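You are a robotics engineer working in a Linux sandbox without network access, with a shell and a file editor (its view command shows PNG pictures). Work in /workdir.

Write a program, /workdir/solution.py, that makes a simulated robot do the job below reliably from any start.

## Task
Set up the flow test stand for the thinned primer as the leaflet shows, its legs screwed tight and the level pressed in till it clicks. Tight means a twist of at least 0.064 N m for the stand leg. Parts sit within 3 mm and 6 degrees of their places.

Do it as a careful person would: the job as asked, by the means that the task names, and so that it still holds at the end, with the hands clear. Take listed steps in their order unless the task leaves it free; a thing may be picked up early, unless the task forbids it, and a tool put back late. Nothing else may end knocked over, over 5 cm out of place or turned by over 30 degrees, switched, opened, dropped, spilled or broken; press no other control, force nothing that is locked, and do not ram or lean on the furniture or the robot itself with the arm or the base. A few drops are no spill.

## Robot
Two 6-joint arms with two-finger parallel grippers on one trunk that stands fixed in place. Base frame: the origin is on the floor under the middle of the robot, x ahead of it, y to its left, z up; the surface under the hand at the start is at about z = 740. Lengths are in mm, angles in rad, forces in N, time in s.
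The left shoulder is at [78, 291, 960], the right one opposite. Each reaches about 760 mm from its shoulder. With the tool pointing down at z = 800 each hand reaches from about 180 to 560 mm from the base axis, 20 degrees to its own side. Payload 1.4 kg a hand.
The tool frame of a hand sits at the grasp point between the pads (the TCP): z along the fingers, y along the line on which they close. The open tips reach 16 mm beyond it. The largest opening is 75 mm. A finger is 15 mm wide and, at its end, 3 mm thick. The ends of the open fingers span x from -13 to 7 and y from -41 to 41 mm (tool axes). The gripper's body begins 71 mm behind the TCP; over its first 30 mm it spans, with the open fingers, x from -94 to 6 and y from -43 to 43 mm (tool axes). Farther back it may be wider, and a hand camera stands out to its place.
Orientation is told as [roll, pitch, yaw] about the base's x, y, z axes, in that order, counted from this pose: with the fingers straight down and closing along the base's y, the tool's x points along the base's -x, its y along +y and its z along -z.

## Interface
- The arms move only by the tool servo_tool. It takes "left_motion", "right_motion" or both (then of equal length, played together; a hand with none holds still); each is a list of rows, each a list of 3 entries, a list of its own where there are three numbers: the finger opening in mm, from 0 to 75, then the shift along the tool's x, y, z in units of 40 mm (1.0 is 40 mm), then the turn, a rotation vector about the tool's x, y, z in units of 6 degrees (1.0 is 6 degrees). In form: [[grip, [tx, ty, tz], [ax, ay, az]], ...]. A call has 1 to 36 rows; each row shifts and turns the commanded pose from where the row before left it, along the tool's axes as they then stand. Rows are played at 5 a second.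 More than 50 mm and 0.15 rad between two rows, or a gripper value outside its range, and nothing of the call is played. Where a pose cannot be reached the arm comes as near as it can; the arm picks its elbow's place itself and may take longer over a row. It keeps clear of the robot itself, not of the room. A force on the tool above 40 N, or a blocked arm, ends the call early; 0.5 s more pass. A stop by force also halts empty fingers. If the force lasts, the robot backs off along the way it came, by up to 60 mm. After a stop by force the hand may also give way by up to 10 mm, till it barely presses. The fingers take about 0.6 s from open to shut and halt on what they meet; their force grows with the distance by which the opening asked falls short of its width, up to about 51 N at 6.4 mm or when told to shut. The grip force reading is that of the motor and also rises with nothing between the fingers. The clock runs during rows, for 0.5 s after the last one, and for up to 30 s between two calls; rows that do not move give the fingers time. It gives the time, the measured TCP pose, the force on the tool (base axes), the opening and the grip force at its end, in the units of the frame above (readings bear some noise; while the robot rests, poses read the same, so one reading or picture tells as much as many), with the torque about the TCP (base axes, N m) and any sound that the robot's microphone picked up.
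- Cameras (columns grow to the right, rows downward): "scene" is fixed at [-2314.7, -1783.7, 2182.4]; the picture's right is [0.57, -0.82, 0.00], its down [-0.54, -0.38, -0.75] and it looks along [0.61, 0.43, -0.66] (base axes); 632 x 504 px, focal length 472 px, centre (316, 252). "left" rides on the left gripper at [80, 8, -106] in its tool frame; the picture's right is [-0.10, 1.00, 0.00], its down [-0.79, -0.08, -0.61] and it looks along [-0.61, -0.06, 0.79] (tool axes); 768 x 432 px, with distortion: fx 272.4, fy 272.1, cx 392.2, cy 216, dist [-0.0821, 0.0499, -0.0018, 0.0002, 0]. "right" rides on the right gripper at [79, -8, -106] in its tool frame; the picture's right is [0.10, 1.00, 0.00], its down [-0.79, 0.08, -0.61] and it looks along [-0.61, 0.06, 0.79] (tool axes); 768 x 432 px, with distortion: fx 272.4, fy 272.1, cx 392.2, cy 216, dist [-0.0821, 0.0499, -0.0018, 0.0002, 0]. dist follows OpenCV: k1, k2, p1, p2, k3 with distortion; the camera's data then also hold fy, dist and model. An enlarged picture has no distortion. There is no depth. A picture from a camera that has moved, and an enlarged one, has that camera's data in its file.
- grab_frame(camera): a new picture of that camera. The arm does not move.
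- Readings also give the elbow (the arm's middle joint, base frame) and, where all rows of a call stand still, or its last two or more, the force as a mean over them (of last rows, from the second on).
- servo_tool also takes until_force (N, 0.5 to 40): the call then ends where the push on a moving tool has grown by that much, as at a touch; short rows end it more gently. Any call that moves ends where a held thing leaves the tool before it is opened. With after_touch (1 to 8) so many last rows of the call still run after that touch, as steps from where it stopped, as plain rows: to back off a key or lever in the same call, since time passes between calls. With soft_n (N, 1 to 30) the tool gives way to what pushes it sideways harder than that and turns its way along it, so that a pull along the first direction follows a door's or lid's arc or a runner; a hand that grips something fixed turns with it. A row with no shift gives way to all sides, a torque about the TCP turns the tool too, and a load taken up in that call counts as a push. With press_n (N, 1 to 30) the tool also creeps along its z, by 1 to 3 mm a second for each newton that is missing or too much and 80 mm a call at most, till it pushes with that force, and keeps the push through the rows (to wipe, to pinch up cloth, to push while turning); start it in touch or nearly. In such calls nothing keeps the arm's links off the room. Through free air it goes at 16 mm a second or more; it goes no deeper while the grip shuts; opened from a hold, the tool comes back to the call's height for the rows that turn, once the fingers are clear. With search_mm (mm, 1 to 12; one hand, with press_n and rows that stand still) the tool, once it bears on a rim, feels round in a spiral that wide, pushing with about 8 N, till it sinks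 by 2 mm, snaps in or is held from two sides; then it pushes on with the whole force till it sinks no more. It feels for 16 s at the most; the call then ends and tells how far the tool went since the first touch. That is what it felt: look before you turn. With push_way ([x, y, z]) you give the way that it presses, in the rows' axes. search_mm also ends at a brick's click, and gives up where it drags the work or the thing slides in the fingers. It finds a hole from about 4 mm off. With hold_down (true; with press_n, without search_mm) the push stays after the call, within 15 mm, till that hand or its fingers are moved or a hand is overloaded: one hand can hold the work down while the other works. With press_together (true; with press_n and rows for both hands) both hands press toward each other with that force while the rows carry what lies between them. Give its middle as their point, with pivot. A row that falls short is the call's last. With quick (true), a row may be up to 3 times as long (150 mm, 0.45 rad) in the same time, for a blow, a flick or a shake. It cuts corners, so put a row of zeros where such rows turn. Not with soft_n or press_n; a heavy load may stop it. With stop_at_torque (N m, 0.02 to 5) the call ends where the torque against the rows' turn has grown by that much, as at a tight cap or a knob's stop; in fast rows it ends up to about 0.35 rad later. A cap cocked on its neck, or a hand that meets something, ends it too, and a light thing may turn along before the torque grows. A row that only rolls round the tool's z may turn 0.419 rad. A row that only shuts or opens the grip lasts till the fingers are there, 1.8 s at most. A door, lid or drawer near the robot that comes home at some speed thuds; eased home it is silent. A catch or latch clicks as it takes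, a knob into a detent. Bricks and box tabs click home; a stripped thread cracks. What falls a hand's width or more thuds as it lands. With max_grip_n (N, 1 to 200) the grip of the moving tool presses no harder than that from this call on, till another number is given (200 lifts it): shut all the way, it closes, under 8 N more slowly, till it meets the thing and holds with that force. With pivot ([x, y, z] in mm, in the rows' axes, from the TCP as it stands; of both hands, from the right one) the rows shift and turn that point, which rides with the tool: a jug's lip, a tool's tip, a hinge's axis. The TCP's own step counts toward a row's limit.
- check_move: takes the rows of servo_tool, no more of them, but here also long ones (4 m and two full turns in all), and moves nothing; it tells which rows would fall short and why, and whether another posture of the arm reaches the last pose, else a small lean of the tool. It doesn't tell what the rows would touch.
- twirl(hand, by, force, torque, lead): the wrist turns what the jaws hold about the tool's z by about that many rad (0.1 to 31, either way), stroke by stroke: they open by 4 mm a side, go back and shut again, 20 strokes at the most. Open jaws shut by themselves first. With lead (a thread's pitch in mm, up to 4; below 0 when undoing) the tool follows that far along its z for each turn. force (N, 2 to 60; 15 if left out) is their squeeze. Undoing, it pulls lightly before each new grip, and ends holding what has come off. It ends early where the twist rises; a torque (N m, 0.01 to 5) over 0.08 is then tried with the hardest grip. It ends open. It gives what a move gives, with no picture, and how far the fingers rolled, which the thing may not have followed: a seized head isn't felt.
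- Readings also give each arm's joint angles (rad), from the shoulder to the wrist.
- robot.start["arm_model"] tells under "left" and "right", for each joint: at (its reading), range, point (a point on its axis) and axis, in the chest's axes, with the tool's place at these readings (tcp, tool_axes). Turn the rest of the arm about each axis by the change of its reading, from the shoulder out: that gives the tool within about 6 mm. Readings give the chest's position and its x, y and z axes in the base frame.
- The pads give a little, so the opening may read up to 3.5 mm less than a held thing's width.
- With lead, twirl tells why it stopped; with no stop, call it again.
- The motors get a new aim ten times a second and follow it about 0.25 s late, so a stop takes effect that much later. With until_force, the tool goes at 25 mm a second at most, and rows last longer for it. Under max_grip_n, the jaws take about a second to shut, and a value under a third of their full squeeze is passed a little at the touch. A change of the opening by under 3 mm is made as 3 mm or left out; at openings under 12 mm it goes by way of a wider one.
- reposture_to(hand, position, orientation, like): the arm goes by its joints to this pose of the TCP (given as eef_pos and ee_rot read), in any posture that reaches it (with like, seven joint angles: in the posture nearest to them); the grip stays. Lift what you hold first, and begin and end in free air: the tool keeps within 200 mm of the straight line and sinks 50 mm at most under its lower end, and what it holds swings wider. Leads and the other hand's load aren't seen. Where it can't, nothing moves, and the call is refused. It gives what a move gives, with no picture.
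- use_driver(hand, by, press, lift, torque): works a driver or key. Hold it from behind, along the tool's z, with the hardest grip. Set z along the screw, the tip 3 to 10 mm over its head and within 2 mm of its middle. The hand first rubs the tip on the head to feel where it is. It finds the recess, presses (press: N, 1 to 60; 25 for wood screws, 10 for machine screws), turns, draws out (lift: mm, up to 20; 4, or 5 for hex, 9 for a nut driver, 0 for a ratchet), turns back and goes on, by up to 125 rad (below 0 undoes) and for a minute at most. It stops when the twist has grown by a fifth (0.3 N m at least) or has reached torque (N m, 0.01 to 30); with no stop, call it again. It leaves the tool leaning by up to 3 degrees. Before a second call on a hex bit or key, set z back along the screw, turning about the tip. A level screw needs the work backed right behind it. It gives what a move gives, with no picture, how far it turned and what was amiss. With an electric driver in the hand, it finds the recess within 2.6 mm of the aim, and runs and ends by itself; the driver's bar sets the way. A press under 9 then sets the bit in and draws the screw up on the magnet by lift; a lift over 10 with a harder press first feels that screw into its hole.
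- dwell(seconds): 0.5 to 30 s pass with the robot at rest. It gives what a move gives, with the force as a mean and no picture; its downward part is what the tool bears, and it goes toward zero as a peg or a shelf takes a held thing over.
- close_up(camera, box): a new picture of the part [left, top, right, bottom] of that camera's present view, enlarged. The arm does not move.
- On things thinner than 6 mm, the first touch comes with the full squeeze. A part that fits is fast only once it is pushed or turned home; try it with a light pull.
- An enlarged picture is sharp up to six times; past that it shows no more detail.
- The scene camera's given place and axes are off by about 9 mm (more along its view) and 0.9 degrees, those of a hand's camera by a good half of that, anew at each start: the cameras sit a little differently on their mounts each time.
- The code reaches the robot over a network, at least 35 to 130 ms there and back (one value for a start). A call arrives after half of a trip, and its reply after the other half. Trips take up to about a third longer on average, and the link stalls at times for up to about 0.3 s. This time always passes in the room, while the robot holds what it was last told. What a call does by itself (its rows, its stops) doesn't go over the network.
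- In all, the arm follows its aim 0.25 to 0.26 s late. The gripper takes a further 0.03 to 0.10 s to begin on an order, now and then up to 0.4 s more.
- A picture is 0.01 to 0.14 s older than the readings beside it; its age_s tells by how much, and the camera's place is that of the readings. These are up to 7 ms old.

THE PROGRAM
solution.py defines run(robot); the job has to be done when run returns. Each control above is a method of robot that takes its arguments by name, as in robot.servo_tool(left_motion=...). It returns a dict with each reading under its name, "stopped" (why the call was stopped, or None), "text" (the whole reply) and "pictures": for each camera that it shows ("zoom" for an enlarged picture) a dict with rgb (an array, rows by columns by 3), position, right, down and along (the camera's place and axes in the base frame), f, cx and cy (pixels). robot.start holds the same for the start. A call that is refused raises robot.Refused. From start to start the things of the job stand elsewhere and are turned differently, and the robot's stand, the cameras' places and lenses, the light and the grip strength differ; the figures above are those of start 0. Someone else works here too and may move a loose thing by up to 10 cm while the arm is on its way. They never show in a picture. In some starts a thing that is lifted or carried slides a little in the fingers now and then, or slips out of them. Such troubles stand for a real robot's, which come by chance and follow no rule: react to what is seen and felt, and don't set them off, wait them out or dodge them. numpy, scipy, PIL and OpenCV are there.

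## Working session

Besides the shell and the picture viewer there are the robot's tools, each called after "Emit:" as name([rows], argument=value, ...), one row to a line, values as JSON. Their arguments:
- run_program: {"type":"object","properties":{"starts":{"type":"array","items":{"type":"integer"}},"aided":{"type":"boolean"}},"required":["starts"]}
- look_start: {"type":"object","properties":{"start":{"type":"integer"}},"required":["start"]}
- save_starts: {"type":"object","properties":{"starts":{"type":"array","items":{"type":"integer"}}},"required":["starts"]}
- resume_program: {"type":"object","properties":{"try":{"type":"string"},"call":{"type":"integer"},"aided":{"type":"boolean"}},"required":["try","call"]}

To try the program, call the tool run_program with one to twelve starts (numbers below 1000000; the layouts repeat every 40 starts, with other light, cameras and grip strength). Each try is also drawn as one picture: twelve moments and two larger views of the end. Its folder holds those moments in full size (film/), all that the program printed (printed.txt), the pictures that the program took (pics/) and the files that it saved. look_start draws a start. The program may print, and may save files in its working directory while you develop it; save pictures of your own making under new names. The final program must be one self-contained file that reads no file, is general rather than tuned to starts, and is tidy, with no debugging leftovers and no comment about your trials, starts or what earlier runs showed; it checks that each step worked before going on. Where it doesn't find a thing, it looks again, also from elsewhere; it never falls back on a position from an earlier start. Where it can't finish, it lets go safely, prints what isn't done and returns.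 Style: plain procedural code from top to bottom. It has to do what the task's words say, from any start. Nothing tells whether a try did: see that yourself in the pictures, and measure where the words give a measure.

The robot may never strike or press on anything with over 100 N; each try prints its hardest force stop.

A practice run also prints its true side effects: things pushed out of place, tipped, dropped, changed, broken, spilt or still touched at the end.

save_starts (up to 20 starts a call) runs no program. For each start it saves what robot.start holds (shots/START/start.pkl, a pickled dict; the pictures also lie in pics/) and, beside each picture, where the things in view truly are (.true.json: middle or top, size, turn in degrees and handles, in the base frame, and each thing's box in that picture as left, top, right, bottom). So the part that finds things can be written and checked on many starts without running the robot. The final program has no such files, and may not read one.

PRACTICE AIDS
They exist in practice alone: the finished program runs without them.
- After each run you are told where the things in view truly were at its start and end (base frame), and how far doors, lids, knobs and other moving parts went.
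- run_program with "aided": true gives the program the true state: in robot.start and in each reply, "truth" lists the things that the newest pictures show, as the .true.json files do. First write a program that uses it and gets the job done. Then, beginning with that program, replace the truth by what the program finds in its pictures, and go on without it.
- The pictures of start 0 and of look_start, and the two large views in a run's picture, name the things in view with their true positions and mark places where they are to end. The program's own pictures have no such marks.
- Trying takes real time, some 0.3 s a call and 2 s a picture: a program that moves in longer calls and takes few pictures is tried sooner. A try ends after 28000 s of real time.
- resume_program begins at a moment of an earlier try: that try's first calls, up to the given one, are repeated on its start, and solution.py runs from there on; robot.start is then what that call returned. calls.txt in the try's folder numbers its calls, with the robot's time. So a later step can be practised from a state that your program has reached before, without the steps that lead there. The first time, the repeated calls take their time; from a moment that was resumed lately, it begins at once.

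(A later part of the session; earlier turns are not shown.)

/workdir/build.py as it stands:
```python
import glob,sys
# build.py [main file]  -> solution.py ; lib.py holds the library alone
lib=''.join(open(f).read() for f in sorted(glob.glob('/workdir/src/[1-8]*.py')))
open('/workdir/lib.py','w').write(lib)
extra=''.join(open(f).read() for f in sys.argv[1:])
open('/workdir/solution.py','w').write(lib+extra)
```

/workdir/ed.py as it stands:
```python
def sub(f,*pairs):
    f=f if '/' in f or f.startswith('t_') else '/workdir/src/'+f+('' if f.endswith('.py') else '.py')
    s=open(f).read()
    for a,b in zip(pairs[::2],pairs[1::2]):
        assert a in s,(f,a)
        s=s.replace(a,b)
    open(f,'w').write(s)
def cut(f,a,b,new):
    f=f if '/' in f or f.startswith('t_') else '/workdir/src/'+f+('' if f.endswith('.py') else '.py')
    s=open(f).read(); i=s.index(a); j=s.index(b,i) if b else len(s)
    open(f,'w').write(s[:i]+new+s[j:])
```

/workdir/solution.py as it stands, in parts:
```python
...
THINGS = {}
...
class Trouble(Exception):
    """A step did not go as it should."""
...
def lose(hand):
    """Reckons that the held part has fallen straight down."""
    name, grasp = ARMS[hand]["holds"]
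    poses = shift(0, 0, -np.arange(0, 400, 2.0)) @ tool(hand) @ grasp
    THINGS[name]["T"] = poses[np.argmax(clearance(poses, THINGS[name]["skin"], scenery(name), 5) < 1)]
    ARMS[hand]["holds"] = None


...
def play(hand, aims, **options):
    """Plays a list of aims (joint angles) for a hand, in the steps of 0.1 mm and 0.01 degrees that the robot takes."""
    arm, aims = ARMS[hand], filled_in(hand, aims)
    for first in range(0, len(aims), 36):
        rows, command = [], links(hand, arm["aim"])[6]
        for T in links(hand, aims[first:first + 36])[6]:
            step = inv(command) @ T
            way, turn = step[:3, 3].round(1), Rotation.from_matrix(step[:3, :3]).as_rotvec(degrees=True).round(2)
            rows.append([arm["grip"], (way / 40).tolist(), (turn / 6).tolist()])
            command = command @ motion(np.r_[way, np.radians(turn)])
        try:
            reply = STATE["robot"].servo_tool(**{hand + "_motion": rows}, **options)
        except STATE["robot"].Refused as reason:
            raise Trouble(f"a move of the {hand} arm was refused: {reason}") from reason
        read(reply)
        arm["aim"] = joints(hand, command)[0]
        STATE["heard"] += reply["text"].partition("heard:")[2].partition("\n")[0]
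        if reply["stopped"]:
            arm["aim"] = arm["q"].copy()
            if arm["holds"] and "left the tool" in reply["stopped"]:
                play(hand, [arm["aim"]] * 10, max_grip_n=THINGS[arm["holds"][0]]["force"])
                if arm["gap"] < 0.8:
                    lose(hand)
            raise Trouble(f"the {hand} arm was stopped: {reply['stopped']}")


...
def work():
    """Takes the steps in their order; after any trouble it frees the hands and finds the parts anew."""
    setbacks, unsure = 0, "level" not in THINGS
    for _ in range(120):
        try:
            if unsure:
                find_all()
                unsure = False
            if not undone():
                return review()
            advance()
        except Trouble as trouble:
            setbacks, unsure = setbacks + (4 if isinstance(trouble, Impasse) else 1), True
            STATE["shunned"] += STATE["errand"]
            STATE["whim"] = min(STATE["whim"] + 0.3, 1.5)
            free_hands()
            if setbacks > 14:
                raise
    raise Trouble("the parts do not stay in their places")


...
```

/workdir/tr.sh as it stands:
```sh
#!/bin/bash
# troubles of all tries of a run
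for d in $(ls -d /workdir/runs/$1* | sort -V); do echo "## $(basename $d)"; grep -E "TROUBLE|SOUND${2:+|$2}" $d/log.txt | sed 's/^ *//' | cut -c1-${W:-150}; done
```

Emit:
run_program(starts=[120,121,122,123,124,125,126,127,128,239])

```text
start 120: the program ran to its end; ended at 1058 s after 610 calls; force stops 0; side effects: none; picture: runs/074_start120/film.png
truly, at the start (base frame, mm): catch beaker middle [367.0, 371.0, 770.0], turned -125.0 degrees; cup ring middle [490.0, 190.0, 763.0], turned -90.0 degrees; flow cup middle [520.0, -171.0, 773.0], turned 72.0 degrees; paint sieve middle [406.0, -295.0, 758.0], turned 61.0 degrees; stopwatch middle [369.0, -47.0, 749.0], turned 68.0 degrees; stand leg middle [330.0, 240.0, 808.0], turned -90.0 degrees; stand leg middle [330.0, 190.0, 808.0], turned -90.0 degrees; stand leg middle [330.0, 140.0, 808.0], turned -90.0 degrees; bubble level middle [270.0, -86.0, 750.0], turned 101.0 degrees; leaflet middle [715.0, 95.0, 873.0], turned -98.0 degrees; air cap middle [400.0, -455.0, 767.0], turned -90.0 degrees; nozzle seal middle [325.0, -460.0, 757.0], turned -90.0 degrees
truly, at the end (base frame, mm): catch beaker middle [480.0, 0.0, 782.0], turned 139.0 degrees; cup ring middle [481.0, 0.0, 868.0], turned -90.0 degrees; flow cup middle [480.0, 1.0, 853.0], turned 88.0 degrees; paint sieve middle [480.0, 0.0, 888.0], turned 151.0 degrees; stopwatch middle [484.0, -106.0, 761.0], turned -90.0 degrees; stand leg middle [457.0, 49.0, 814.0], turned -104.0 degrees; stand leg middle [457.0, -49.0, 814.0], turned -120.0 degrees; stand leg middle [534.0, 0.0, 814.0], turned -45.0 degrees; bubble level middle [433.0, 0.0, 875.0], turned 71.0 degrees; nozzle seal middle [325.0, -460.0, 757.0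], turned -90.0 degrees; air cap middle [400.0, -455.0, 767.0], turned -90.0 degrees; valve stem middle [325.0, -530.0, 773.0], turned -90.0 degrees; air filter middle [485.0, -475.0, 767.0], turned -90.0 degrees; air baffle middle [400.0, -525.0, 752.0], turned -90.0 degrees; valve spring middle [325.0, -595.0, 764.0], turned -90.0 degrees; paint nozzle middle [400.0, -595.0, 767.0], turned -90.0 degrees

start 121: the program ran to its end; ended at 1109 s after 659 calls; force stops 0; side effects: none; picture: runs/074_start121/film.png
truly, at the start (base frame, mm): catch beaker middle [409.0, 85.0, 770.0], turned -124.0 degrees; cup ring middle [540.0, 240.0, 763.0], turned -90.0 degrees; flow cup middle [561.0, -113.0, 773.0], turned -45.0 degrees; paint sieve middle [392.0, -134.0, 758.0], turned -164.0 degrees; stopwatch middle [415.0, -14.0, 749.0], turned -115.0 degrees; stand leg middle [380.0, 290.0, 808.0], turned -90.0 degrees; stand leg middle [380.0, 240.0, 808.0], turned -90.0 degrees; stand leg middle [380.0, 190.0, 808.0], turned -90.0 degrees; bubble level middle [314.0, -125.0, 750.0], turned 109.0 degrees; nozzle seal middle [375.0, -410.0, 757.0], turned -90.0 degrees
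truly, at the end (base frame, mm): catch beaker middle [530.0, 49.0, 782.0], turned -140.0 degrees; cup ring middle [531.0, 50.0, 868.0], turned -90.0 degrees; flow cup middle [530.0, 51.0, 853.0], turned -29.0 degrees; paint sieve middle [531.0, 51.0, 888.0], turned -178.0 degrees; stopwatch middle [535.0, -54.0, 761.0], turned -90.0 degrees; stand leg middle [507.0, 99.0, 814.0], turned -120.0 degrees; stand leg middle [507.0, 1.0, 814.0], turned -120.0 degrees; stand leg middle [584.0, 50.0, 814.0], turned -105.0 degrees; bubble level middle [483.0, 50.0, 875.0], turned 108.0 degrees; nozzle seal middle [375.0, -410.0, 757.0], turned -90.0 degrees; air cap middle [450.0, -405.0, 767.0], turned -90.0 degrees; valve stem middle [375.0, -480.0, 773.0], turned -90.0 degrees; air baffle middle [450.0, -475.0, 752.0], turned -90.0 degrees; valve spring middle [375.0, -545.0, 764.0], turned -90.0 degrees; air filter middle [535.0, -425.0, 767.0], turned -90.0 degrees; paint nozzle middle [450.0, -545.0, 767.0], turned -90.0 degrees

start 122: the program ran to its end; ended at 1221 s after 741 calls; force stops 0; side effects: none; picture: runs/074_start122/film.png
truly, at the start (base frame, mm): catch beaker middle [458.0, 52.0, 770.0], turned 4.0 degrees; cup ring middle [590.0, 190.0, 763.0], turned -90.0 degrees; flow cup middle [419.0, -327.0, 773.0], turned 55.0 degrees; paint sieve middle [658.0, -314.0, 754.0], turned -165.0 degrees; stopwatch middle [415.0, -101.0, 749.0], turned 35.0 degrees; stand leg middle [430.0, 240.0, 808.0], turned -90.0 degrees; stand leg middle [430.0, 190.0, 808.0], turned -90.0 degrees; stand leg middle [430.0, 140.0, 808.0], turned -90.0 degrees; bubble level middle [501.0, -235.0, 756.0], turned 82.0 degrees; nozzle seal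 middle [425.0, -460.0, 757.0], turned -90.0 degrees; air cap middle [500.0, -455.0, 767.0], turned -90.0 degrees; valve stem middle [425.0, -530.0, 773.0], turned -90.0 degrees; air baffle middle [500.0, -525.0, 752.0], turned -90.0 degrees; air filter middle [585.0, -475.0, 767.0], turned -90.0 degrees
truly, at the end (base frame, mm): catch beaker middle [581.0, 0.0, 782.0], turned 19.0 degrees; cup ring middle [581.0, 0.0, 868.0], turned -90.0 degrees; flow cup middle [580.0, 0.0, 853.0], turned 100.0 degrees; paint sieve middle [580.0, -1.0, 888.0], turned -150.0 degrees; stopwatch middle [584.0, -105.0, 761.0], turned -89.0 degrees; stand leg middle [557.0, 49.0, 814.0], turned -105.0 degrees; stand leg middle [557.0, -49.0, 814.0], turned -120.0 degrees; stand leg middle [634.0, 0.0, 814.0], turned -120.0 degrees; bubble level middle [533.0, 0.0, 875.0], turned -126.0 degrees; nozzle seal middle [425.0, -460.0, 757.0], turned -90.0 degrees; air cap middle [500.0, -455.0, 767.0], turned -90.0 degrees; valve stem middle [425.0, -530.0, 773.0], turned -90.0 degrees; air baffle middle [500.0, -525.0, 752.0], turned -90.0 degrees; valve spring middle [425.0, -595.0, 764.0], turned -90.0 degrees

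start 123: the program ran to its end; ended at 1043 s after 628 calls; force stops 0; side effects: none; picture: runs/074_start123/film.png
truly, at the start (base frame, mm): catch beaker middle [486.0, 419.0, 770.0], turned 40.0 degrees; cup ring middle [540.0, 290.0, 763.0], turned -90.0 degrees; flow cup middle [418.0, 71.0, 773.0], turned -90.0 degrees; paint sieve middle [328.0, 24.0, 754.0], turned -66.0 degrees; stopwatch middle [412.0, 158.0, 749.0], turned 124.0 degrees; stand leg middle [380.0, 340.0, 808.0], turned -90.0 degrees; stand leg middle [380.0, 290.0, 808.0], turned -90.0 degrees; stand leg middle [380.0, 240.0, 808.0], turned -90.0 degrees; bubble level middle [386.0, -59.0, 750.0], turned -37.0 degrees; nozzle seal middle [375.0, -360.0, 757.0], turned -90.0 degrees; air cap middle [450.0, -355.0, 767.0], turned -90.0 degrees
truly, at the end (base frame, mm): catch beaker middle [529.0, 100.0, 782.0], turned -49.0 degrees; cup ring middle [531.0, 101.0, 868.0], turned -90.0 degrees; flow cup middle [530.0, 100.0, 853.0], turned -120.0 degrees; paint sieve middle [531.0, 99.0, 888.0], turned -40.0 degrees; stopwatch middle [535.0, -5.0, 761.0], turned -90.0 degrees; stand leg middle [507.0, 149.0, 814.0], turned -120.0 degrees; stand leg middle [507.0, 51.0, 814.0], turned -120.0 degrees; stand leg middle [584.0, 100.0, 814.0], turned -105.0 degrees; bubble level middle [483.0, 101.0, 875.0], turned -7.0 degrees; nozzle seal middle [375.0, -360.0, 757.0], turned -90.0 degrees; valve stem middle [375.0, -430.0, 773.0], turned -90.0 degrees; air cap middle [450.0, -355.0, 767.0], turned -90.0 degrees; air baffle middle [450.0, -425.0, 752.0], turned -90.0 degrees; valve spring middle [375.0, -495.0, 764.0], turned -90.0 degrees; air filter middle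 [535.0, -375.0, 767.0], turned -90.0 degrees; paint nozzle middle [450.0, -495.0, 767.0], turned -90.0 degrees

start 124: the program ran to its end; ended at 1975 s after 1153 calls; force stops 0; side effects: none; picture: runs/074_start124/film.png
truly, at the start (base frame, mm): catch beaker middle [376.0, 54.0, 770.0], turned -168.0 degrees; cup ring middle [590.0, 190.0, 763.0], turned -90.0 degrees; flow cup middle [503.0, -125.0, 773.0], turned 0.0 degrees; paint sieve middle [482.0, 35.0, 754.0], turned -5.0 degrees; stopwatch middle [414.0, -149.0, 749.0], turned -75.0 degrees; stand leg middle [430.0, 240.0, 808.0], turned -90.0 degrees; stand leg middle [430.0, 190.0, 808.0], turned -90.0 degrees; stand leg middle [430.0, 140.0, 808.0], turned -90.0 degrees; bubble level middle [510.0, -238.0, 757.0], turned 120.0 degrees; nozzle seal middle [425.0, -460.0, 757.0], turned -90.0 degrees; air cap middle [500.0, -455.0, 767.0], turned -90.0 degrees
truly, at the end (base frame, mm): catch beaker middle [580.0, 1.0, 782.0], turned -136.0 degrees; cup ring middle [581.0, 0.0, 868.0], turned -90.0 degrees; flow cup middle [580.0, 0.0, 853.0], turned 15.0 degrees; paint sieve middle [580.0, 0.0, 888.0], turned -14.0 degrees; stopwatch middle [585.0, -106.0, 761.0], turned -90.0 degrees; stand leg middle [557.0, 49.0, 814.0], turned -168.0 degrees; stand leg middle [557.0, -49.0, 814.0], turned -120.0 degrees; stand leg middle [634.0, 0.0, 814.0], turned -105.0 degrees; bubble level middle [533.0, 0.0, 875.0], turned -56.0 degrees; nozzle seal middle [425.0, -460.0, 757.0], turned -90.0 degrees; valve stem middle [425.0, -530.0, 773.0], turned -90.0 degrees; air cap middle [500.0, -455.0, 767.0], turned -90.0 degrees; air baffle middle [500.0, -525.0, 752.0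], turned -90.0 degrees; valve spring middle [425.0, -595.0, 764.0], turned -90.0 degrees

start 125: the program ran to its end; ended at 1013 s after 598 calls; force stops 0; side effects: none; picture: runs/074_start125/film.png
truly, at the start (base frame, mm): catch beaker middle [252.0, 152.0, 770.0], turned -111.0 degrees; cup ring middle [490.0, 240.0, 763.0], turned -90.0 degrees; flow cup middle [343.0, 68.0, 773.0], turned 62.0 degrees; paint sieve middle [363.0, -300.0, 754.0], turned 9.0 degrees; stopwatch middle [290.0, -82.0, 749.0], turned 8.0 degrees; stand leg middle [330.0, 290.0, 808.0], turned -90.0 degrees; stand leg middle [330.0, 240.0, 808.0], turned -90.0 degrees; stand leg middle [330.0, 190.0, 808.0], turned -90.0 degrees; bubble level middle [547.0, -261.0, 750.0], turned 75.0 degrees; air cap middle [400.0, -405.0, 767.0], turned -90.0 degrees; nozzle seal middle [325.0, -410.0, 757.0], turned -90.0 degrees; leaflet middle [692.0, -63.0, 873.0], turned -92.0 degrees; air filter middle [485.0, -425.0, 767.0], turned -90.0 degrees; valve stem middle [325.0, -480.0, 773.0], turned -90.0 degrees; air baffle middle [400.0, -475.0, 752.0], turned -90.0 degrees
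truly, at the end (base frame, mm): catch beaker middle [479.0, 50.0, 782.0], turned -156.0 degrees; cup ring middle [481.0, 50.0, 868.0], turned -90.0 degrees; flow cup middle [481.0, 49.0, 853.0], turned 47.0 degrees; paint sieve middle [480.0, 49.0, 888.0], turned 57.0 degrees; stopwatch middle [484.0, -56.0, 761.0], turned -90.0 degrees; stand leg middle [457.0, 99.0, 814.0], turned -120.0 degrees; stand leg middle [457.0, 1.0, 814.0], turned -120.0 degrees; stand leg middle [534.0, 50.0, 814.0], turned -30.0 degrees; bubble level middle [433.0, 50.0, 875.0], turned 104.0 degrees; nozzle seal middle [325.0, -410.0, 757.0], turned -90.0 degrees; air cap middle [400.0, -405.0, 767.0], turned -90.0 degrees; valve stem middle [325.0, -480.0, 773.0], turned -90.0 degrees; air baffle middle [400.0, -475.0, 752.0], turned -90.0 degrees; air filter middle [485.0, -425.0, 767.0], turned -90.0 degrees; valve spring middle [325.0, -545.0, 764.0], turned -90.0 degrees; paint nozzle middle [400.0, -545.0, 767.0], turned -90.0 degrees

start 126: the program ran to its end; ended at 1082 s after 656 calls; force stops 0; side effects: none; picture: runs/074_start126/film.png
truly, at the start (base frame, mm): catch beaker middle [372.0, 80.0, 770.0], turned -56.0 degrees; cup ring middle [490.0, 290.0, 763.0], turned -90.0 degrees; flow cup middle [287.0, -194.0, 773.0], turned 108.0 degrees; paint sieve middle [447.0, -246.0, 754.0], turned 63.0 degrees; stopwatch middle [283.0, 13.0, 749.0], turned -6.0 degrees; stand leg middle [330.0, 340.0, 808.0], turned -90.0 degrees; stand leg middle [330.0, 290.0, 808.0], turned -90.0 degrees; stand leg middle [330.0, 240.0, 808.0], turned -90.0 degrees; bubble level middle [346.0, 201.0, 750.0], turned 73.0 degrees; nozzle seal middle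 [325.0, -360.0, 757.0], turned -90.0 degrees; air cap middle [400.0, -355.0, 767.0], turned -90.0 degrees; valve stem middle [325.0, -430.0, 773.0], turned -90.0 degrees; air filter middle [485.0, -375.0, 767.0], turned -90.0 degrees; air baffle middle [400.0, -425.0, 752.0], turned -90.0 degrees
truly, at the end (base frame, mm): catch beaker middle [480.0, 100.0, 782.0], turned 36.0 degrees; cup ring middle [481.0, 100.0, 868.0], turned -90.0 degrees; flow cup middle [481.0, 100.0, 853.0], turned 95.0 degrees; paint sieve middle [481.0, 100.0, 888.0], turned 108.0 degrees; stopwatch middle [485.0, -5.0, 761.0], turned -90.0 degrees; stand leg middle [457.0, 149.0, 814.0], turned -120.0 degrees; stand leg middle [457.0, 51.0, 814.0], turned -120.0 degrees; stand leg middle [534.0, 100.0, 814.0], turned -94.0 degrees; bubble level middle [433.0, 100.0, 875.0], turned -4.0 degrees; nozzle seal middle [325.0, -360.0, 757.0], turned -90.0 degrees; air cap middle [400.0, -355.0, 767.0], turned -90.0 degrees; valve stem middle [325.0, -430.0, 773.0], turned -90.0 degrees; air baffle middle [400.0, -425.0, 752.0], turned -90.0 degrees; valve spring middle [325.0, -495.0, 764.0], turned -90.0 degrees; air filter middle [485.0, -375.0, 767.0], turned -90.0 degrees; paint nozzle middle [400.0, -495.0, 767.0], turned -90.0 degrees

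start 127: the program ran to its end; ended at 1154 s after 674 calls; force stops 0; side effects: none; picture: runs/074_start127/film.png
truly, at the start (base frame, mm): catch beaker middle [402.0, -8.0, 770.0], turned 85.0 degrees; cup ring middle [540.0, 190.0, 763.0], turned -90.0 degrees; flow cup middle [550.0, -349.0, 773.0], turned 52.0 degrees; paint sieve middle [414.0, -304.0, 757.0], turned 140.0 degrees; stopwatch middle [402.0, -97.0, 749.0], turned -95.0 degrees; stand leg middle [380.0, 240.0, 808.0], turned -90.0 degrees; stand leg middle [380.0, 190.0, 808.0], turned -90.0 degrees; stand leg middle [380.0, 140.0, 808.0], turned -90.0 degrees; bubble level middle [321.0, -109.0, 750.0], turned 41.0 degrees; nozzle seal middle [375.0, -460.0, 757.0], turned -90.0 degrees; air cap middle [450.0, -455.0, 767.0], turned -90.0 degrees; valve stem middle [375.0, -530.0, 773.0], turned -90.0 degrees
truly, at the end (base frame, mm): catch beaker middle [531.0, 0.0, 782.0], turned 73.0 degrees; cup ring middle [531.0, 0.0, 868.0], turned -90.0 degrees; flow cup middle [531.0, 0.0, 853.0], turned 112.0 degrees; paint sieve middle [532.0, 0.0, 888.0], turned -169.0 degrees; stopwatch middle [536.0, -106.0, 761.0], turned -90.0 degrees; stand leg middle [507.0, 49.0, 814.0], turned -105.0 degrees; stand leg middle [507.0, -49.0, 814.0], turned -120.0 degrees; stand leg middle [584.0, 0.0, 814.0], turned -120.0 degrees; bubble level middle [483.0, 0.0, 875.0], turned 26.0 degrees; nozzle seal middle [375.0, -460.0, 757.0], turned -90.0 degrees; air cap middle [450.0, -455.0, 767.0], turned -90.0 degrees; valve stem middle [375.0, -530.0, 773.0], turned -90.0 degrees; air baffle middle [450.0, -525.0, 752.0], turned -90.0 degrees; air filter middle [535.0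, -475.0, 767.0], turned -90.0 degrees; valve spring middle [375.0, -595.0, 764.0], turned -90.0 degrees

start 128: the program ran to its end; ended at 1193 s after 699 calls; force stops 0; side effects: none; picture: runs/074_start128/film.png
truly, at the start (base frame, mm): catch beaker middle [351.0, 127.0, 770.0], turned 111.0 degrees; cup ring middle [540.0, 290.0, 763.0], turned -90.0 degrees; flow cup middle [351.0, -228.0, 766.0], turned 134.0 degrees; paint sieve middle [473.0, -250.0, 754.0], turned -107.0 degrees; stopwatch middle [399.0, 37.0, 749.0], turned 176.0 degrees; stand leg middle [380.0, 340.0, 808.0], turned -90.0 degrees; stand leg middle [380.0, 290.0, 808.0], turned -90.0 degrees; stand leg middle [380.0, 240.0, 808.0], turned -90.0 degrees; bubble level middle [361.0, -36.0, 750.0], turned -27.0 degrees; nozzle seal middle [375.0, -360.0, 757.0], turned -90.0 degrees; air cap middle [450.0, -355.0, 767.0], turned -90.0 degrees; valve stem middle [375.0, -430.0, 773.0], turned -90.0 degrees; air filter middle [535.0, -375.0, 767.0], turned -90.0 degrees; air baffle middle [450.0, -425.0, 752.0], turned -90.0 degrees
truly, at the end (base frame, mm): catch beaker middle [530.0, 101.0, 782.0], turned 78.0 degrees; cup ring middle [531.0, 100.0, 868.0], turned -90.0 degrees; flow cup middle [530.0, 100.0, 853.0], turned 178.0 degrees; paint sieve middle [530.0, 100.0, 888.0], turned -47.0 degrees; stopwatch middle [535.0, -5.0, 761.0], turned -91.0 degrees; stand leg middle [507.0, 149.0, 814.0], turned -120.0 degrees; stand leg middle [507.0, 51.0, 814.0], turned -65.0 degrees; stand leg middle [584.0, 100.0, 814.0], turned -106.0 degrees; bubble level middle [483.0, 100.0, 875.0], turned 4.0 degrees; nozzle seal middle [375.0, -360.0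, 757.0], turned -90.0 degrees; valve stem middle [375.0, -430.0, 773.0], turned -90.0 degrees; air cap middle [450.0, -355.0, 767.0], turned -90.0 degrees; air baffle middle [450.0, -425.0, 752.0], turned -90.0 degrees; valve spring middle [375.0, -495.0, 764.0], turned -90.0 degrees; air filter middle [535.0, -375.0, 767.0], turned -90.0 degrees; paint nozzle middle [450.0, -495.0, 767.0], turned -90.0 degrees

start 239: the program ran to its end; ended at 1524 s after 942 calls; force stops 0; side effects: none; picture: runs/074_start239/film.png
truly, at the start (base frame, mm): catch beaker middle [500.0, 77.0, 770.0], turned -67.0 degrees; cup ring middle [640.0, 240.0, 763.0], turned -90.0 degrees; flow cup middle [465.0, -28.0, 773.0], turned 52.0 degrees; paint sieve middle [774.0, -245.0, 754.0], turned -175.0 degrees; stopwatch middle [461.0, -298.0, 749.0], turned 171.0 degrees; stand leg middle [480.0, 290.0, 808.0], turned -90.0 degrees; stand leg middle [480.0, 240.0, 808.0], turned -90.0 degrees; stand leg middle [480.0, 190.0, 808.0], turned -90.0 degrees; bubble level middle [425.0, 49.0, 750.0], turned -61.0 degrees; nozzle seal middle [475.0, -410.0, 757.0], turned -90.0 degrees; air cap middle [550.0, -405.0, 767.0], turned -90.0 degrees
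truly, at the end (base frame, mm): catch beaker middle [630.0, 51.0, 782.0], turned -42.0 degrees; cup ring middle [631.0, 50.0, 868.0], turned -90.0 degrees; flow cup middle [630.0, 50.0, 853.0], turned 68.0 degrees; paint sieve middle [630.0, 51.0, 888.0], turned -69.0 degrees; stopwatch middle [635.0, -55.0, 761.0], turned -90.0 degrees; stand leg middle [607.0, 99.0, 814.0], turned -120.0 degrees; stand leg middle [607.0, 1.0, 814.0], turned -109.0 degrees; stand leg middle [684.0, 50.0, 814.0], turned -105.0 degrees; bubble level middle [583.0, 50.0, 875.0], turned -47.0 degrees; nozzle seal middle [475.0, -410.0, 757.0], turned -90.0 degrees; valve stem middle [475.0, -480.0, 773.0], turned -90.0 degrees; air cap middle [550.0, -405.0, 767.0], turned -90.0 degrees; valve spring middle [475.0, -545.0, 764.0], turned -90.0 degrees; air baffle middle [550.0, -475.0, 752.0], turned -90.0 degrees
```

```bash
cd /workdir; cat runs/074*/printed.txt; W=130 ./tr.sh 074 "gone|fetch|tuck False"; grep -h twists runs/074*/log.txt | sed 's/\].*//' | awk '{printf "%s/%s  ", $(NF-1), $NF}'
```

```text
## 074_start120
SOUND snap snap c488
## 074_start121
SOUND snap snap c550
## 074_start122
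fetch level c30 t33
SOUND snap stops so far: 1 stopped in row 4 (right hand): the arm snap c621
TROUBLE in bear_down the right arm was stopped: stopped in row 4 (right hand): the arm was blocked (hand on something outside); th
## 074_start123
SOUND snap snap c520
## 074_start124
fetch level c59 t111
TROUBLE in travel the left arm was stopped: stopped in row 6 (left hand): the held thing left the tool; the commanded pose is now 
gone: leg 3
TROUBLE in inspect the leg 3 is not where it should be c427 t743 
TROUBLE in inspect the leg 3 is not where it should be c490 t841 
gone: leg 3
gone: level
TROUBLE in inspect the stopwatch is not where it should be c663 t1208 
gone: stopwatch
TROUBLE in take the left arm was stopped: stopped in row 8 (left hand): the held thing left the tool; the commanded pose is now th
TROUBLE in take the left arm was stopped: stopped in row 4 (left hand): the held thing left the tool; the commanded pose is now th
TROUBLE in travel the right arm was stopped: stopped in row 20 (right hand): the held thing left the tool; the commanded pose is n
gone: level
SOUND snap snap c1000
## 074_start125
SOUND snap snap c483
## 074_start126
SOUND snap snap c537
## 074_start127
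SOUND snap snap c524
TROUBLE in inspect the sieve is not where it should be c587 t1006 
gone: sieve
## 074_start128
TROUBLE in travel the left arm was stopped: stopped in row 4 (left hand): the held thing left the tool; the commanded pose is now 
gone: leg 2
TROUBLE in take the left arm was stopped: stopped in row 7 (left hand): the held thing left the tool; the commanded pose is now th
SOUND snap snap c585
## 074_start239
fetch sieve c30 t33
TROUBLE in travel the right arm was stopped: stopped in row 18 (right hand): the held thing left the tool; the commanded pose is n
tuck False [ 1 -1] p33 h0 [ 1.7 3.5 4.1 -0.3 0.3 -0.1] F [-2.5 0.7 1.4] M [0. 0.01 0. ] lean [ -8. 7. 8. -23. 2. -3.] gap 43.2 25N
tuck False [ 1 -1] p34 h0 [1.2 0.2 3.6 0.7 0. 0.2] F [-2.1 0.4 -1.1] M [0.01 0.07 0.03] lean [-15. 11. 7. -26. -21. -6.] gap 43.2 
TROUBLE in put the left arm does not reach that far c647 t1102 
SOUND snap snap c824
0.17/0.13  0.13/0.15  0.18/0.2  0.16/0.21  0.22/0.13  0.22/0.24  0.3/0.28  0.13/0.22  0.13/0.24  0.23/0.12  0.23/0.15  0.18/0.16  0.3/0.28  0.23/0.23  0.31/0.3  0.25/0.39  0.16/0.29  0.24/0.25  0.22/0.2  0.18/0.26  0.22/0.28  0.18/0.16  0.31/0.26  0.19/0.3  0.12/0.11  0.18/0.25  0.18/0.16  0.14/0.18  0.15/0.29  0.29/0.26  
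```

```bash
cd /workdir; python3 - <<'E'
from ed import *
sub('40_driving','''                play(hand, [arm["aim"]] * 10, max_grip_n=THINGS[arm["holds"][0]]["force"])
                if arm["gap"] < 0.8:
                    lose(hand)
''','''                name, _ = arm["holds"]
                play(hand, [arm["aim"]] * 10, max_grip_n=THINGS[name]["force"])
                if arm["gap"] < 0.8:
                    lose(hand)
                raise Trouble(f"the {name} has slipped {'in' if arm['holds'] else 'out of'} the {hand} hand")
''')
sub('80_job','''            if setbacks > 14:
                raise
''','''            if setbacks > 14:
                raise
            print(f"Looking again, because {trouble}.")
''')
E
python3 build.py; awk 'length>120{print FILENAME": "FNR": "length}' solution.py; diff solution_v71.py solution.py; python3 -c "import solution; print('imports')"; grep -nE "open\(|pickle|truth" solution.py; cp solution.py solution_v75.py; rm -rf src_v75; cp -r src src_v75
```

```text
584c584,585
<                 play(hand, [arm["aim"]] * 10, max_grip_n=THINGS[arm["holds"][0]]["force"])
---
>                 name, _ = arm["holds"]
>                 play(hand, [arm["aim"]] * 10, max_grip_n=THINGS[name]["force"])
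586a588
>                 raise Trouble(f"the {name} has slipped {'in' if arm['holds'] else 'out of'} the {hand} hand")
1563c1565
< def tuck(hand, goal):
---
> def tuck(hand, goal, latitude):
1573c1575
<         if push > 3 and min(aside * corner) > (-0.3 if push < 7 else -0.8):
---
>         if push > 3 and min(aside * corner) > (-0.3 if push < 7 else -latitude):
1590c1592
<             if tuck(hand, goal):
---
>             if tuck(hand, goal, 0.8 + 0.6 * attempt):
2074a2077
>             print(f"Looking again, because {trouble}.")
imports
```

Emit:
run_program(starts=[129,130,131,132,133,134,135,136,137,138])

```text
start 129: the program ran to its end; ended at 1287 s after 709 calls; force stops 0; side effects: none; picture: runs/075_start129/film.png
truly, at the start (base frame, mm): catch beaker middle [274.0, -9.0, 770.0], turned 46.0 degrees; cup ring middle [490.0, 340.0, 763.0], turned -90.0 degrees; flow cup middle [619.0, -106.0, 773.0], turned 146.0 degrees; paint sieve middle [366.0, -18.0, 754.0], turned -74.0 degrees; stopwatch middle [389.0, -192.0, 749.0], turned 95.0 degrees; stand leg middle [330.0, 390.0, 808.0], turned -90.0 degrees; stand leg middle [330.0, 340.0, 808.0], turned -90.0 degrees; stand leg middle [330.0, 290.0, 808.0], turned -90.0 degrees; bubble level middle [375.0, 153.0, 750.0], turned -174.0 degrees; nozzle seal middle [325.0, -310.0, 757.0], turned -90.0 degrees; air cap middle [400.0, -305.0, 767.0], turned -90.0 degrees; air filter middle [485.0, -325.0, 767.0], turned -90.0 degrees; valve stem middle [325.0, -380.0, 773.0], turned -90.0 degrees; air baffle middle [400.0, -375.0, 752.0], turned -90.0 degrees; filter cover middle [560.0, -350.0, 756.0], turned -90.0 degrees; valve spring middle [325.0, -445.0, 764.0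], turned -90.0 degrees
truly, at the end (base frame, mm): catch beaker middle [480.0, 150.0, 782.0], turned 61.0 degrees; cup ring middle [481.0, 150.0, 868.0], turned -90.0 degrees; flow cup middle [481.0, 151.0, 853.0], turned 161.0 degrees; paint sieve middle [480.0, 150.0, 888.0], turned -53.0 degrees; stopwatch middle [485.0, 45.0, 761.0], turned -90.0 degrees; stand leg middle [457.0, 199.0, 814.0], turned -121.0 degrees; stand leg middle [457.0, 101.0, 814.0], turned -137.0 degrees; stand leg middle [534.0, 150.0, 814.0], turned -105.0 degrees; bubble level middle [433.0, 150.0, 875.0], turned -49.0 degrees; nozzle seal middle [325.0, -310.0, 757.0], turned -90.0 degrees; valve stem middle [325.0, -380.0, 773.0], turned -90.0 degrees; air cap middle [400.0, -305.0, 767.0], turned -90.0 degrees; valve spring middle [325.0, -445.0, 764.0], turned -90.0 degrees; air baffle middle [400.0, -375.0, 752.0], turned -90.0 degrees; air filter middle [485.0, -325.0, 767.0], turned -90.0 degrees; paint nozzle middle [400.0, -445.0, 767.0], turned -90.0 degrees
Looking again, because the level is not where it should be.
Looking again, because the level is not where it should be.

start 130: the program ran to its end; ended at 1413 s after 757 calls; force stops 0; side effects: none; picture: runs/075_start130/film.png
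truly, at the start (base frame, mm): catch beaker middle [517.0, 459.0, 770.0], turned -90.0 degrees; cup ring middle [490.0, 290.0, 763.0], turned -90.0 degrees; flow cup middle [578.0, -242.0, 773.0], turned -107.0 degrees; paint sieve middle [439.0, -263.0, 754.0], turned 15.0 degrees; stopwatch middle [313.0, 34.0, 749.0], turned 33.0 degrees; stand leg middle [330.0, 340.0, 808.0], turned -90.0 degrees; stand leg middle [330.0, 290.0, 808.0], turned -90.0 degrees; stand leg middle [330.0, 240.0, 808.0], turned -90.0 degrees; bubble level middle [608.0, 12.0, 750.0], turned -21.0 degrees; nozzle seal middle [325.0, -360.0, 757.0], turned -90.0 degrees; air cap middle [400.0, -355.0, 767.0], turned -90.0 degrees; valve stem middle [325.0, -430.0, 773.0], turned -90.0 degrees
truly, at the end (base frame, mm): catch beaker middle [480.0, 100.0, 782.0], turned 165.0 degrees; cup ring middle [480.0, 100.0, 868.0], turned -90.0 degrees; flow cup middle [480.0, 100.0, 853.0], turned -62.0 degrees; paint sieve middle [481.0, 101.0, 888.0], turned 78.0 degrees; stopwatch middle [485.0, -6.0, 761.0], turned -90.0 degrees; stand leg middle [457.0, 149.0, 814.0], turned -135.0 degrees; stand leg middle [457.0, 51.0, 814.0], turned -135.0 degrees; stand leg middle [534.0, 100.0, 814.0], turned -106.0 degrees; bubble level middle [432.0, 100.0, 875.0], turned 106.0 degrees; nozzle seal middle [325.0, -360.0, 757.0], turned -90.0 degrees; valve stem middle [325.0, -430.0, 773.0], turned -90.0 degrees; air cap middle [400.0, -355.0, 767.0], turned -90.0 degrees; air baffle middle [400.0, -425.0, 752.0], turned -90.0 degrees; valve spring middle [325.0, -495.0, 764.0], turned -90.0 degrees; air filter middle [485.0, -375.0, 767.0], turned -90.0 degrees; paint nozzle middle [400.0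, -495.0, 767.0], turned -90.0 degrees
Looking again, because the level is not where it should be.
Looking again, because the level has slipped in the right hand.

start 131: the program ran to its end; ended at 1188 s after 698 calls; force stops 0; side effects: none; picture: runs/075_start131/film.png
truly, at the start (base frame, mm): catch beaker middle [288.0, -51.0, 770.0], turned 84.0 degrees; cup ring middle [440.0, 290.0, 763.0], turned -90.0 degrees; flow cup middle [283.0, -219.0, 773.0], turned 117.0 degrees; paint sieve middle [247.0, 147.0, 754.0], turned -165.0 degrees; stopwatch middle [298.0, 39.0, 749.0], turned 86.0 degrees; stand leg middle [280.0, 340.0, 808.0], turned -90.0 degrees; stand leg middle [280.0, 290.0, 808.0], turned -90.0 degrees; stand leg middle [280.0, 240.0, 808.0], turned -90.0 degrees; bubble level middle [223.0, -29.0, 750.0], turned -147.0 degrees; air cap middle [350.0, -355.0, 767.0], turned -90.0 degrees; nozzle seal middle [275.0, -360.0, 757.0], turned -90.0 degrees; valve stem middle [275.0, -430.0, 773.0], turned -90.0 degrees; air filter middle [435.0, -375.0, 767.0], turned -90.0 degrees; air baffle middle [350.0, -425.0, 752.0], turned -90.0 degrees; valve spring middle [275.0, -495.0, 764.0], turned -90.0 degrees; paint nozzle middle [350.0, -495.0, 767.0], turned -90.0 degrees
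truly, at the end (base frame, mm): catch beaker middle [429.0, 100.0, 782.0], turned -13.0 degrees; cup ring middle [431.0, 100.0, 868.0], turned -90.0 degrees; flow cup middle [431.0, 100.0, 853.0], turned 116.0 degrees; paint sieve middle [430.0, 99.0, 888.0], turned -122.0 degrees; stopwatch middle [434.0, -4.0, 761.0], turned -90.0 degrees; stand leg middle [407.0, 149.0, 814.0], turned -105.0 degrees; stand leg middle [407.0, 51.0, 814.0], turned -165.0 degrees; stand leg middle [484.0, 100.0, 814.0], turned -136.0 degrees; bubble level middle [383.0, 100.0, 875.0], turned -87.0 degrees; nozzle seal middle [275.0, -360.0, 757.0], turned -90.0 degrees; air cap middle [350.0, -355.0, 767.0], turned -90.0 degrees; valve stem middle [275.0, -430.0, 773.0], turned -90.0 degrees; air baffle middle [350.0, -425.0, 752.0], turned -90.0 degrees; air filter middle [435.0, -375.0, 767.0], turned -90.0 degrees; valve spring middle [275.0, -495.0, 764.0], turned -90.0 degrees; paint nozzle middle [350.0, -495.0, 767.0], turned -90.0 degrees
Looking again, because the left arm finds no free way.

start 132: the program ran to its end; ended at 1196 s after 689 calls; force stops 0; side effects: none; picture: runs/075_start132/film.png
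truly, at the start (base frame, mm): catch beaker middle [418.0, 49.0, 770.0], turned 51.0 degrees; cup ring middle [540.0, 190.0, 763.0], turned -90.0 degrees; flow cup middle [598.0, -177.0, 773.0], turned 12.0 degrees; paint sieve middle [452.0, -180.0, 757.0], turned 79.0 degrees; stopwatch middle [352.0, -142.0, 749.0], turned 166.0 degrees; stand leg middle [380.0, 240.0, 808.0], turned -90.0 degrees; stand leg middle [380.0, 190.0, 808.0], turned -90.0 degrees; stand leg middle [380.0, 140.0, 808.0], turned -90.0 degrees; bubble level middle [437.0, -340.0, 750.0], turned -177.0 degrees; nozzle seal middle [375.0, -460.0, 757.0], turned -90.0 degrees; air cap middle [450.0, -455.0, 767.0], turned -90.0 degrees; valve stem middle [375.0, -530.0, 773.0], turned -90.0 degrees; air filter middle [535.0, -475.0, 767.0], turned -90.0 degrees; air baffle middle [450.0, -525.0, 752.0], turned -90.0 degrees
truly, at the end (base frame, mm): catch beaker middle [529.0, -1.0, 782.0], turned 36.0 degrees; cup ring middle [531.0, 0.0, 868.0], turned -90.0 degrees; flow cup middle [531.0, 0.0, 853.0], turned 42.0 degrees; paint sieve middle [530.0, 0.0, 888.0], turned 79.0 degrees; stopwatch middle [535.0, -106.0, 761.0], turned -90.0 degrees; stand leg middle [507.0, 49.0, 814.0], turned -104.0 degrees; stand leg middle [507.0, -49.0, 814.0], turned -120.0 degrees; stand leg middle [584.0, 0.0, 814.0], turned -105.0 degrees; bubble level middle [483.0, 0.0, 875.0], turned -117.0 degrees; nozzle seal middle [375.0, -460.0, 757.0], turned -90.0 degrees; air cap middle [450.0, -455.0, 767.0], turned -90.0 degrees; valve stem middle [375.0, -530.0, 773.0], turned -90.0 degrees; air baffle middle [450.0, -525.0, 752.0], turned -90.0 degrees; air filter middle [535.0, -475.0, 767.0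], turned -90.0 degrees; valve spring middle [375.0, -595.0, 764.0], turned -90.0 degrees
Looking again, because the stopwatch is not where it should be.

start 133: the program ran to its end; ended at 1148 s after 669 calls; force stops 0; side effects: none; picture: runs/075_start133/film.png
truly, at the start (base frame, mm): catch beaker middle [347.0, 371.0, 770.0], turned -156.0 degrees; cup ring middle [540.0, 240.0, 763.0], turned -90.0 degrees; flow cup middle [392.0, -54.0, 773.0], turned 77.0 degrees; paint sieve middle [425.0, -259.0, 754.0], turned -56.0 degrees; stopwatch middle [622.0, -289.0, 749.0], turned -52.0 degrees; stand leg middle [380.0, 290.0, 808.0], turned -90.0 degrees; stand leg middle [380.0, 240.0, 808.0], turned -90.0 degrees; stand leg middle [380.0, 190.0, 808.0], turned -90.0 degrees; valve stem middle [375.0, -480.0, 773.0], turned -90.0 degrees; nozzle seal middle [375.0, -410.0, 757.0], turned -90.0 degrees; valve spring middle [375.0, -545.0, 764.0], turned -90.0 degrees; air cap middle [450.0, -405.0, 767.0], turned -90.0 degrees; air baffle middle [450.0, -475.0, 752.0], turned -90.0 degrees; paint nozzle middle [450.0, -545.0, 767.0], turned -90.0 degrees; air filter middle [535.0, -425.0, 767.0], turned -90.0 degrees; ring nut middle [535.0, -520.0, 760.0], turned -90.0 degrees
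truly, at the end (base frame, mm): catch beaker middle [531.0, 50.0, 782.0], turned 109.0 degrees; cup ring middle [531.0, 50.0, 868.0], turned -90.0 degrees; flow cup middle [531.0, 50.0, 853.0], turned 107.0 degrees; paint sieve middle [532.0, 51.0, 888.0], turned -27.0 degrees; stopwatch middle [536.0, -55.0, 761.0], turned -90.0 degrees; stand leg middle [507.0, 99.0, 814.0], turned -120.0 degrees; stand leg middle [507.0, 1.0, 814.0], turned -120.0 degrees; stand leg middle [584.0, 50.0, 814.0], turned -105.0 degrees; bubble level middle [483.0, 50.0, 875.0], turned 148.0 degrees; nozzle seal middle [375.0, -410.0, 757.0], turned -90.0 degrees; air cap middle [450.0, -405.0, 767.0], turned -90.0 degrees; valve stem middle [375.0, -480.0, 773.0], turned -90.0 degrees; air baffle middle [450.0, -475.0, 752.0], turned -90.0 degrees; air filter middle [535.0, -425.0, 767.0], turned -90.0 degrees; valve spring middle [375.0, -545.0, 764.0], turned -90.0 degrees; paint nozzle middle [450.0, -545.0, 767.0], turned -90.0 degrees

start 134: the program ran to its end; ended at 1122 s after 642 calls; force stops 0; side effects: none; picture: runs/075_start134/film.png
truly, at the start (base frame, mm): catch beaker middle [330.0, 92.0, 770.0], turned -157.0 degrees; cup ring middle [490.0, 240.0, 763.0], turned -90.0 degrees; flow cup middle [495.0, -290.0, 766.0], turned 179.0 degrees; paint sieve middle [397.0, -310.0, 754.0], turned -29.0 degrees; stopwatch middle [355.0, -74.0, 749.0], turned 83.0 degrees; stand leg middle [330.0, 290.0, 808.0], turned -90.0 degrees; stand leg middle [330.0, 240.0, 808.0], turned -90.0 degrees; stand leg middle [330.0, 190.0, 808.0], turned -90.0 degrees; bubble level middle [602.0, 100.0, 750.0], turned 124.0 degrees; nozzle seal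 middle [325.0, -410.0, 757.0], turned -90.0 degrees; air cap middle [400.0, -405.0, 767.0], turned -90.0 degrees; air filter middle [485.0, -425.0, 767.0], turned -90.0 degrees; valve stem middle [325.0, -480.0, 773.0], turned -90.0 degrees; air baffle middle [400.0, -475.0, 752.0], turned -90.0 degrees; leaflet middle [746.0, -66.0, 873.0], turned -82.0 degrees
truly, at the end (base frame, mm): catch beaker middle [480.0, 50.0, 782.0], turned 112.0 degrees; cup ring middle [481.0, 50.0, 868.0], turned -90.0 degrees; flow cup middle [481.0, 50.0, 853.0], turned -105.0 degrees; paint sieve middle [481.0, 51.0, 888.0], turned 34.0 degrees; stopwatch middle [486.0, -56.0, 761.0], turned -90.0 degrees; stand leg middle [457.0, 99.0, 814.0], turned -120.0 degrees; stand leg middle [457.0, 1.0, 814.0], turned -120.0 degrees; stand leg middle [534.0, 50.0, 814.0], turned -30.0 degrees; bubble level middle [433.0, 50.0, 875.0], turned 124.0 degrees; nozzle seal middle [325.0, -410.0, 757.0], turned -90.0 degrees; air cap middle [400.0, -405.0, 767.0], turned -90.0 degrees; valve stem middle [325.0, -480.0, 773.0], turned -90.0 degrees; air baffle middle [400.0, -475.0, 752.0], turned -90.0 degrees; air filter middle [485.0, -425.0, 767.0], turned -90.0 degrees; valve spring middle [325.0, -545.0, 764.0], turned -90.0 degrees; paint nozzle middle [400.0, -545.0, 767.0], turned -90.0 degrees

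start 135: the program ran to its end; ended at 1631 s after 1004 calls; force stops 0; side effects: none; picture: runs/075_start135/film.png
truly, at the start (base frame, mm): catch beaker middle [400.0, 5.0, 770.0], turned 0.0 degrees; cup ring middle [540.0, 190.0, 763.0], turned -90.0 degrees; flow cup middle [359.0, -131.0, 773.0], turned -163.0 degrees; paint sieve middle [469.0, -345.0, 754.0], turned 44.0 degrees; stopwatch middle [373.0, -361.0, 749.0], turned -27.0 degrees; stand leg middle [380.0, 240.0, 808.0], turned -90.0 degrees; stand leg middle [380.0, 190.0, 808.0], turned -90.0 degrees; stand leg middle [380.0, 140.0, 808.0], turned -90.0 degrees; bubble level middle [640.0, -84.0, 750.0], turned 23.0 degrees; nozzle seal middle [375.0, -460.0, 757.0], turned -90.0 degrees; air cap middle [450.0, -455.0, 767.0], turned -90.0 degrees; valve stem middle [375.0, -530.0, 773.0], turned -90.0 degrees
truly, at the end (base frame, mm): catch beaker middle [530.0, -1.0, 782.0], turned -18.0 degrees; cup ring middle [531.0, 0.0, 868.0], turned -90.0 degrees; flow cup middle [530.0, 0.0, 853.0], turned 152.0 degrees; paint sieve middle [530.0, 0.0, 888.0], turned 104.0 degrees; stopwatch middle [535.0, -105.0, 761.0], turned -91.0 degrees; stand leg middle [507.0, 49.0, 814.0], turned -103.0 degrees; stand leg middle [507.0, -49.0, 814.0], turned -120.0 degrees; stand leg middle [584.0, 0.0, 814.0], turned -177.0 degrees; bubble level middle [483.0, 0.0, 875.0], turned 37.0 degrees; nozzle seal middle [375.0, -460.0, 757.0], turned -90.0 degrees; air cap middle [450.0, -455.0, 767.0], turned -90.0 degrees; valve stem middle [375.0, -530.0, 773.0], turned -90.0 degrees; air baffle middle [450.0, -525.0, 752.0], turned -90.0 degrees; air filter middle [535.0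, -475.0, 767.0], turned -90.0 degrees; valve spring middle [375.0, -595.0, 764.0], turned -90.0 degrees
Looking again, because the leg 1 is not to be seen between the fingers.
Looking again, because the ring has slipped out of the left hand.
Looking again, because the cup is not where it should be.
Looking again, because the cup has slipped out of the right hand.

start 136: the program ran to its end; ended at 1222 s after 706 calls; force stops 0; side effects: none; picture: runs/075_start136/film.png
truly, at the start (base frame, mm): catch beaker middle [479.0, 120.0, 770.0], turned -38.0 degrees; cup ring middle [590.0, 340.0, 763.0], turned -90.0 degrees; flow cup middle [544.0, -31.0, 767.0], turned 105.0 degrees; paint sieve middle [544.0, -198.0, 754.0], turned 166.0 degrees; stopwatch middle [440.0, 15.0, 749.0], turned 3.0 degrees; stand leg middle [430.0, 390.0, 808.0], turned -90.0 degrees; stand leg middle [430.0, 340.0, 808.0], turned -90.0 degrees; stand leg middle [430.0, 290.0, 808.0], turned -90.0 degrees; bubble level middle [366.0, -145.0, 750.0], turned -176.0 degrees; valve stem middle [425.0, -380.0, 773.0], turned -90.0 degrees; valve spring middle [425.0, -445.0, 764.0], turned -90.0 degrees; nozzle seal middle [425.0, -310.0, 757.0], turned -90.0 degrees; paint nozzle middle [500.0, -445.0, 767.0], turned -90.0 degrees; air baffle middle [500.0, -375.0, 752.0], turned -90.0 degrees; air cap middle [500.0, -305.0, 767.0], turned -90.0 degrees; ring nut middle [585.0, -420.0, 760.0], turned -90.0 degrees
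truly, at the end (base frame, mm): catch beaker middle [580.0, 151.0, 782.0], turned -82.0 degrees; cup ring middle [581.0, 150.0, 868.0], turned -90.0 degrees; flow cup middle [581.0, 150.0, 853.0], turned 148.0 degrees; paint sieve middle [581.0, 151.0, 888.0], turned -114.0 degrees; stopwatch middle [584.0, 46.0, 761.0], turned -90.0 degrees; stand leg middle [557.0, 199.0, 814.0], turned -120.0 degrees; stand leg middle [557.0, 101.0, 814.0], turned -135.0 degrees; stand leg middle [634.0, 150.0, 814.0], turned -105.0 degrees; bubble level middle [533.0, 150.0, 875.0], turned -132.0 degrees; nozzle seal middle [425.0, -310.0, 757.0], turned -90.0 degrees; valve stem middle [425.0, -380.0, 773.0], turned -90.0 degrees; air cap middle [500.0, -305.0, 767.0], turned -90.0 degrees; valve spring middle [425.0, -445.0, 764.0], turned -90.0 degrees; air baffle middle [500.0, -375.0, 752.0], turned -90.0 degrees; paint nozzle middle [500.0, -445.0, 767.0], turned -90.0 degrees; air filter middle [585.0, -325.0, 767.0], turned -90.0 degrees
Looking again, because the fingers missed the stopwatch.

start 137: the program ran to its end; ended at 1368 s after 830 calls; force stops 0; side effects: none; picture: runs/075_start137/film.png
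truly, at the start (base frame, mm): catch beaker middle [427.0, 18.0, 770.0], turned 69.0 degrees; cup ring middle [590.0, 190.0, 763.0], turned -90.0 degrees; flow cup middle [687.0, -1.0, 766.0], turned 143.0 degrees; paint sieve middle [364.0, -313.0, 754.0], turned 128.0 degrees; stopwatch middle [444.0, -117.0, 749.0], turned 96.0 degrees; stand leg middle [430.0, 240.0, 808.0], turned -90.0 degrees; stand leg middle [430.0, 190.0, 808.0], turned -90.0 degrees; stand leg middle [430.0, 140.0, 808.0], turned -90.0 degrees; bubble level middle [527.0, -158.0, 750.0], turned -90.0 degrees; nozzle seal middle [425.0, -460.0, 757.0], turned -90.0 degrees; air cap middle [500.0, -455.0, 767.0], turned -90.0 degrees
truly, at the end (base frame, mm): catch beaker middle [579.0, -1.0, 782.0], turned 93.0 degrees; cup ring middle [581.0, 0.0, 868.0], turned -90.0 degrees; flow cup middle [580.0, 0.0, 853.0], turned -137.0 degrees; paint sieve middle [581.0, 0.0, 888.0], turned 168.0 degrees; stopwatch middle [586.0, -105.0, 761.0], turned -90.0 degrees; stand leg middle [557.0, 49.0, 814.0], turned -105.0 degrees; stand leg middle [557.0, -49.0, 814.0], turned -120.0 degrees; stand leg middle [634.0, 0.0, 814.0], turned -105.0 degrees; bubble level middle [533.0, 0.0, 875.0], turned -136.0 degrees; nozzle seal middle [425.0, -460.0, 757.0], turned -90.0 degrees; air cap middle [500.0, -455.0, 767.0], turned -90.0 degrees; valve stem middle [425.0, -530.0, 773.0], turned -90.0 degrees; air baffle middle [500.0, -525.0, 752.0], turned -90.0 degrees; valve spring middle [425.0, -595.0, 764.0], turned -90.0 degrees
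Looking again, because the sieve is not where it should be.

start 138: the program ran to its end; ended at 1027 s after 589 calls; force stops 0; side effects: none; picture: runs/075_start138/film.png
truly, at the start (base frame, mm): catch beaker middle [308.0, 205.0, 770.0], turned 7.0 degrees; cup ring middle [490.0, 340.0, 763.0], turned -90.0 degrees; flow cup middle [598.0, 29.0, 766.0], turned -76.0 degrees; paint sieve middle [427.0, -194.0, 754.0], turned 178.0 degrees; stopwatch middle [331.0, 110.0, 749.0], turned 133.0 degrees; stand leg middle [330.0, 390.0, 808.0], turned -90.0 degrees; stand leg middle [330.0, 340.0, 808.0], turned -90.0 degrees; stand leg middle [330.0, 290.0, 808.0], turned -90.0 degrees; bubble level middle [368.0, 203.0, 750.0], turned 33.0 degrees; nozzle seal middle [325.0, -310.0, 757.0], turned -90.0 degrees; air cap middle [400.0, -305.0, 767.0], turned -90.0 degrees; valve stem middle [325.0, -380.0, 773.0], turned -90.0 degrees; air filter middle [485.0, -325.0, 767.0], turned -90.0 degrees; air baffle middle [400.0, -375.0, 752.0], turned -90.0 degrees
truly, at the end (base frame, mm): catch beaker middle [480.0, 150.0, 782.0], turned 5.0 degrees; cup ring middle [481.0, 150.0, 868.0], turned -90.0 degrees; flow cup middle [481.0, 150.0, 853.0], turned -46.0 degrees; paint sieve middle [481.0, 149.0, 888.0], turned -146.0 degrees; stopwatch middle [484.0, 45.0, 761.0], turned -91.0 degrees; stand leg middle [457.0, 199.0, 814.0], turned -135.0 degrees; stand leg middle [457.0, 101.0, 814.0], turned -135.0 degrees; stand leg middle [534.0, 150.0, 814.0], turned -105.0 degrees; bubble level middle [433.0, 150.0, 875.0], turned 48.0 degrees; nozzle seal middle [325.0, -310.0, 757.0], turned -90.0 degrees; valve stem middle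 [325.0, -380.0, 773.0], turned -90.0 degrees; air cap middle [400.0, -305.0, 767.0], turned -90.0 degrees; air baffle middle [400.0, -375.0, 752.0], turned -90.0 degrees; valve spring middle [325.0, -445.0, 764.0], turned -90.0 degrees; air filter middle [485.0, -325.0, 767.0], turned -90.0 degrees; paint nozzle middle [400.0, -445.0, 767.0], turned -90.0 degrees
```

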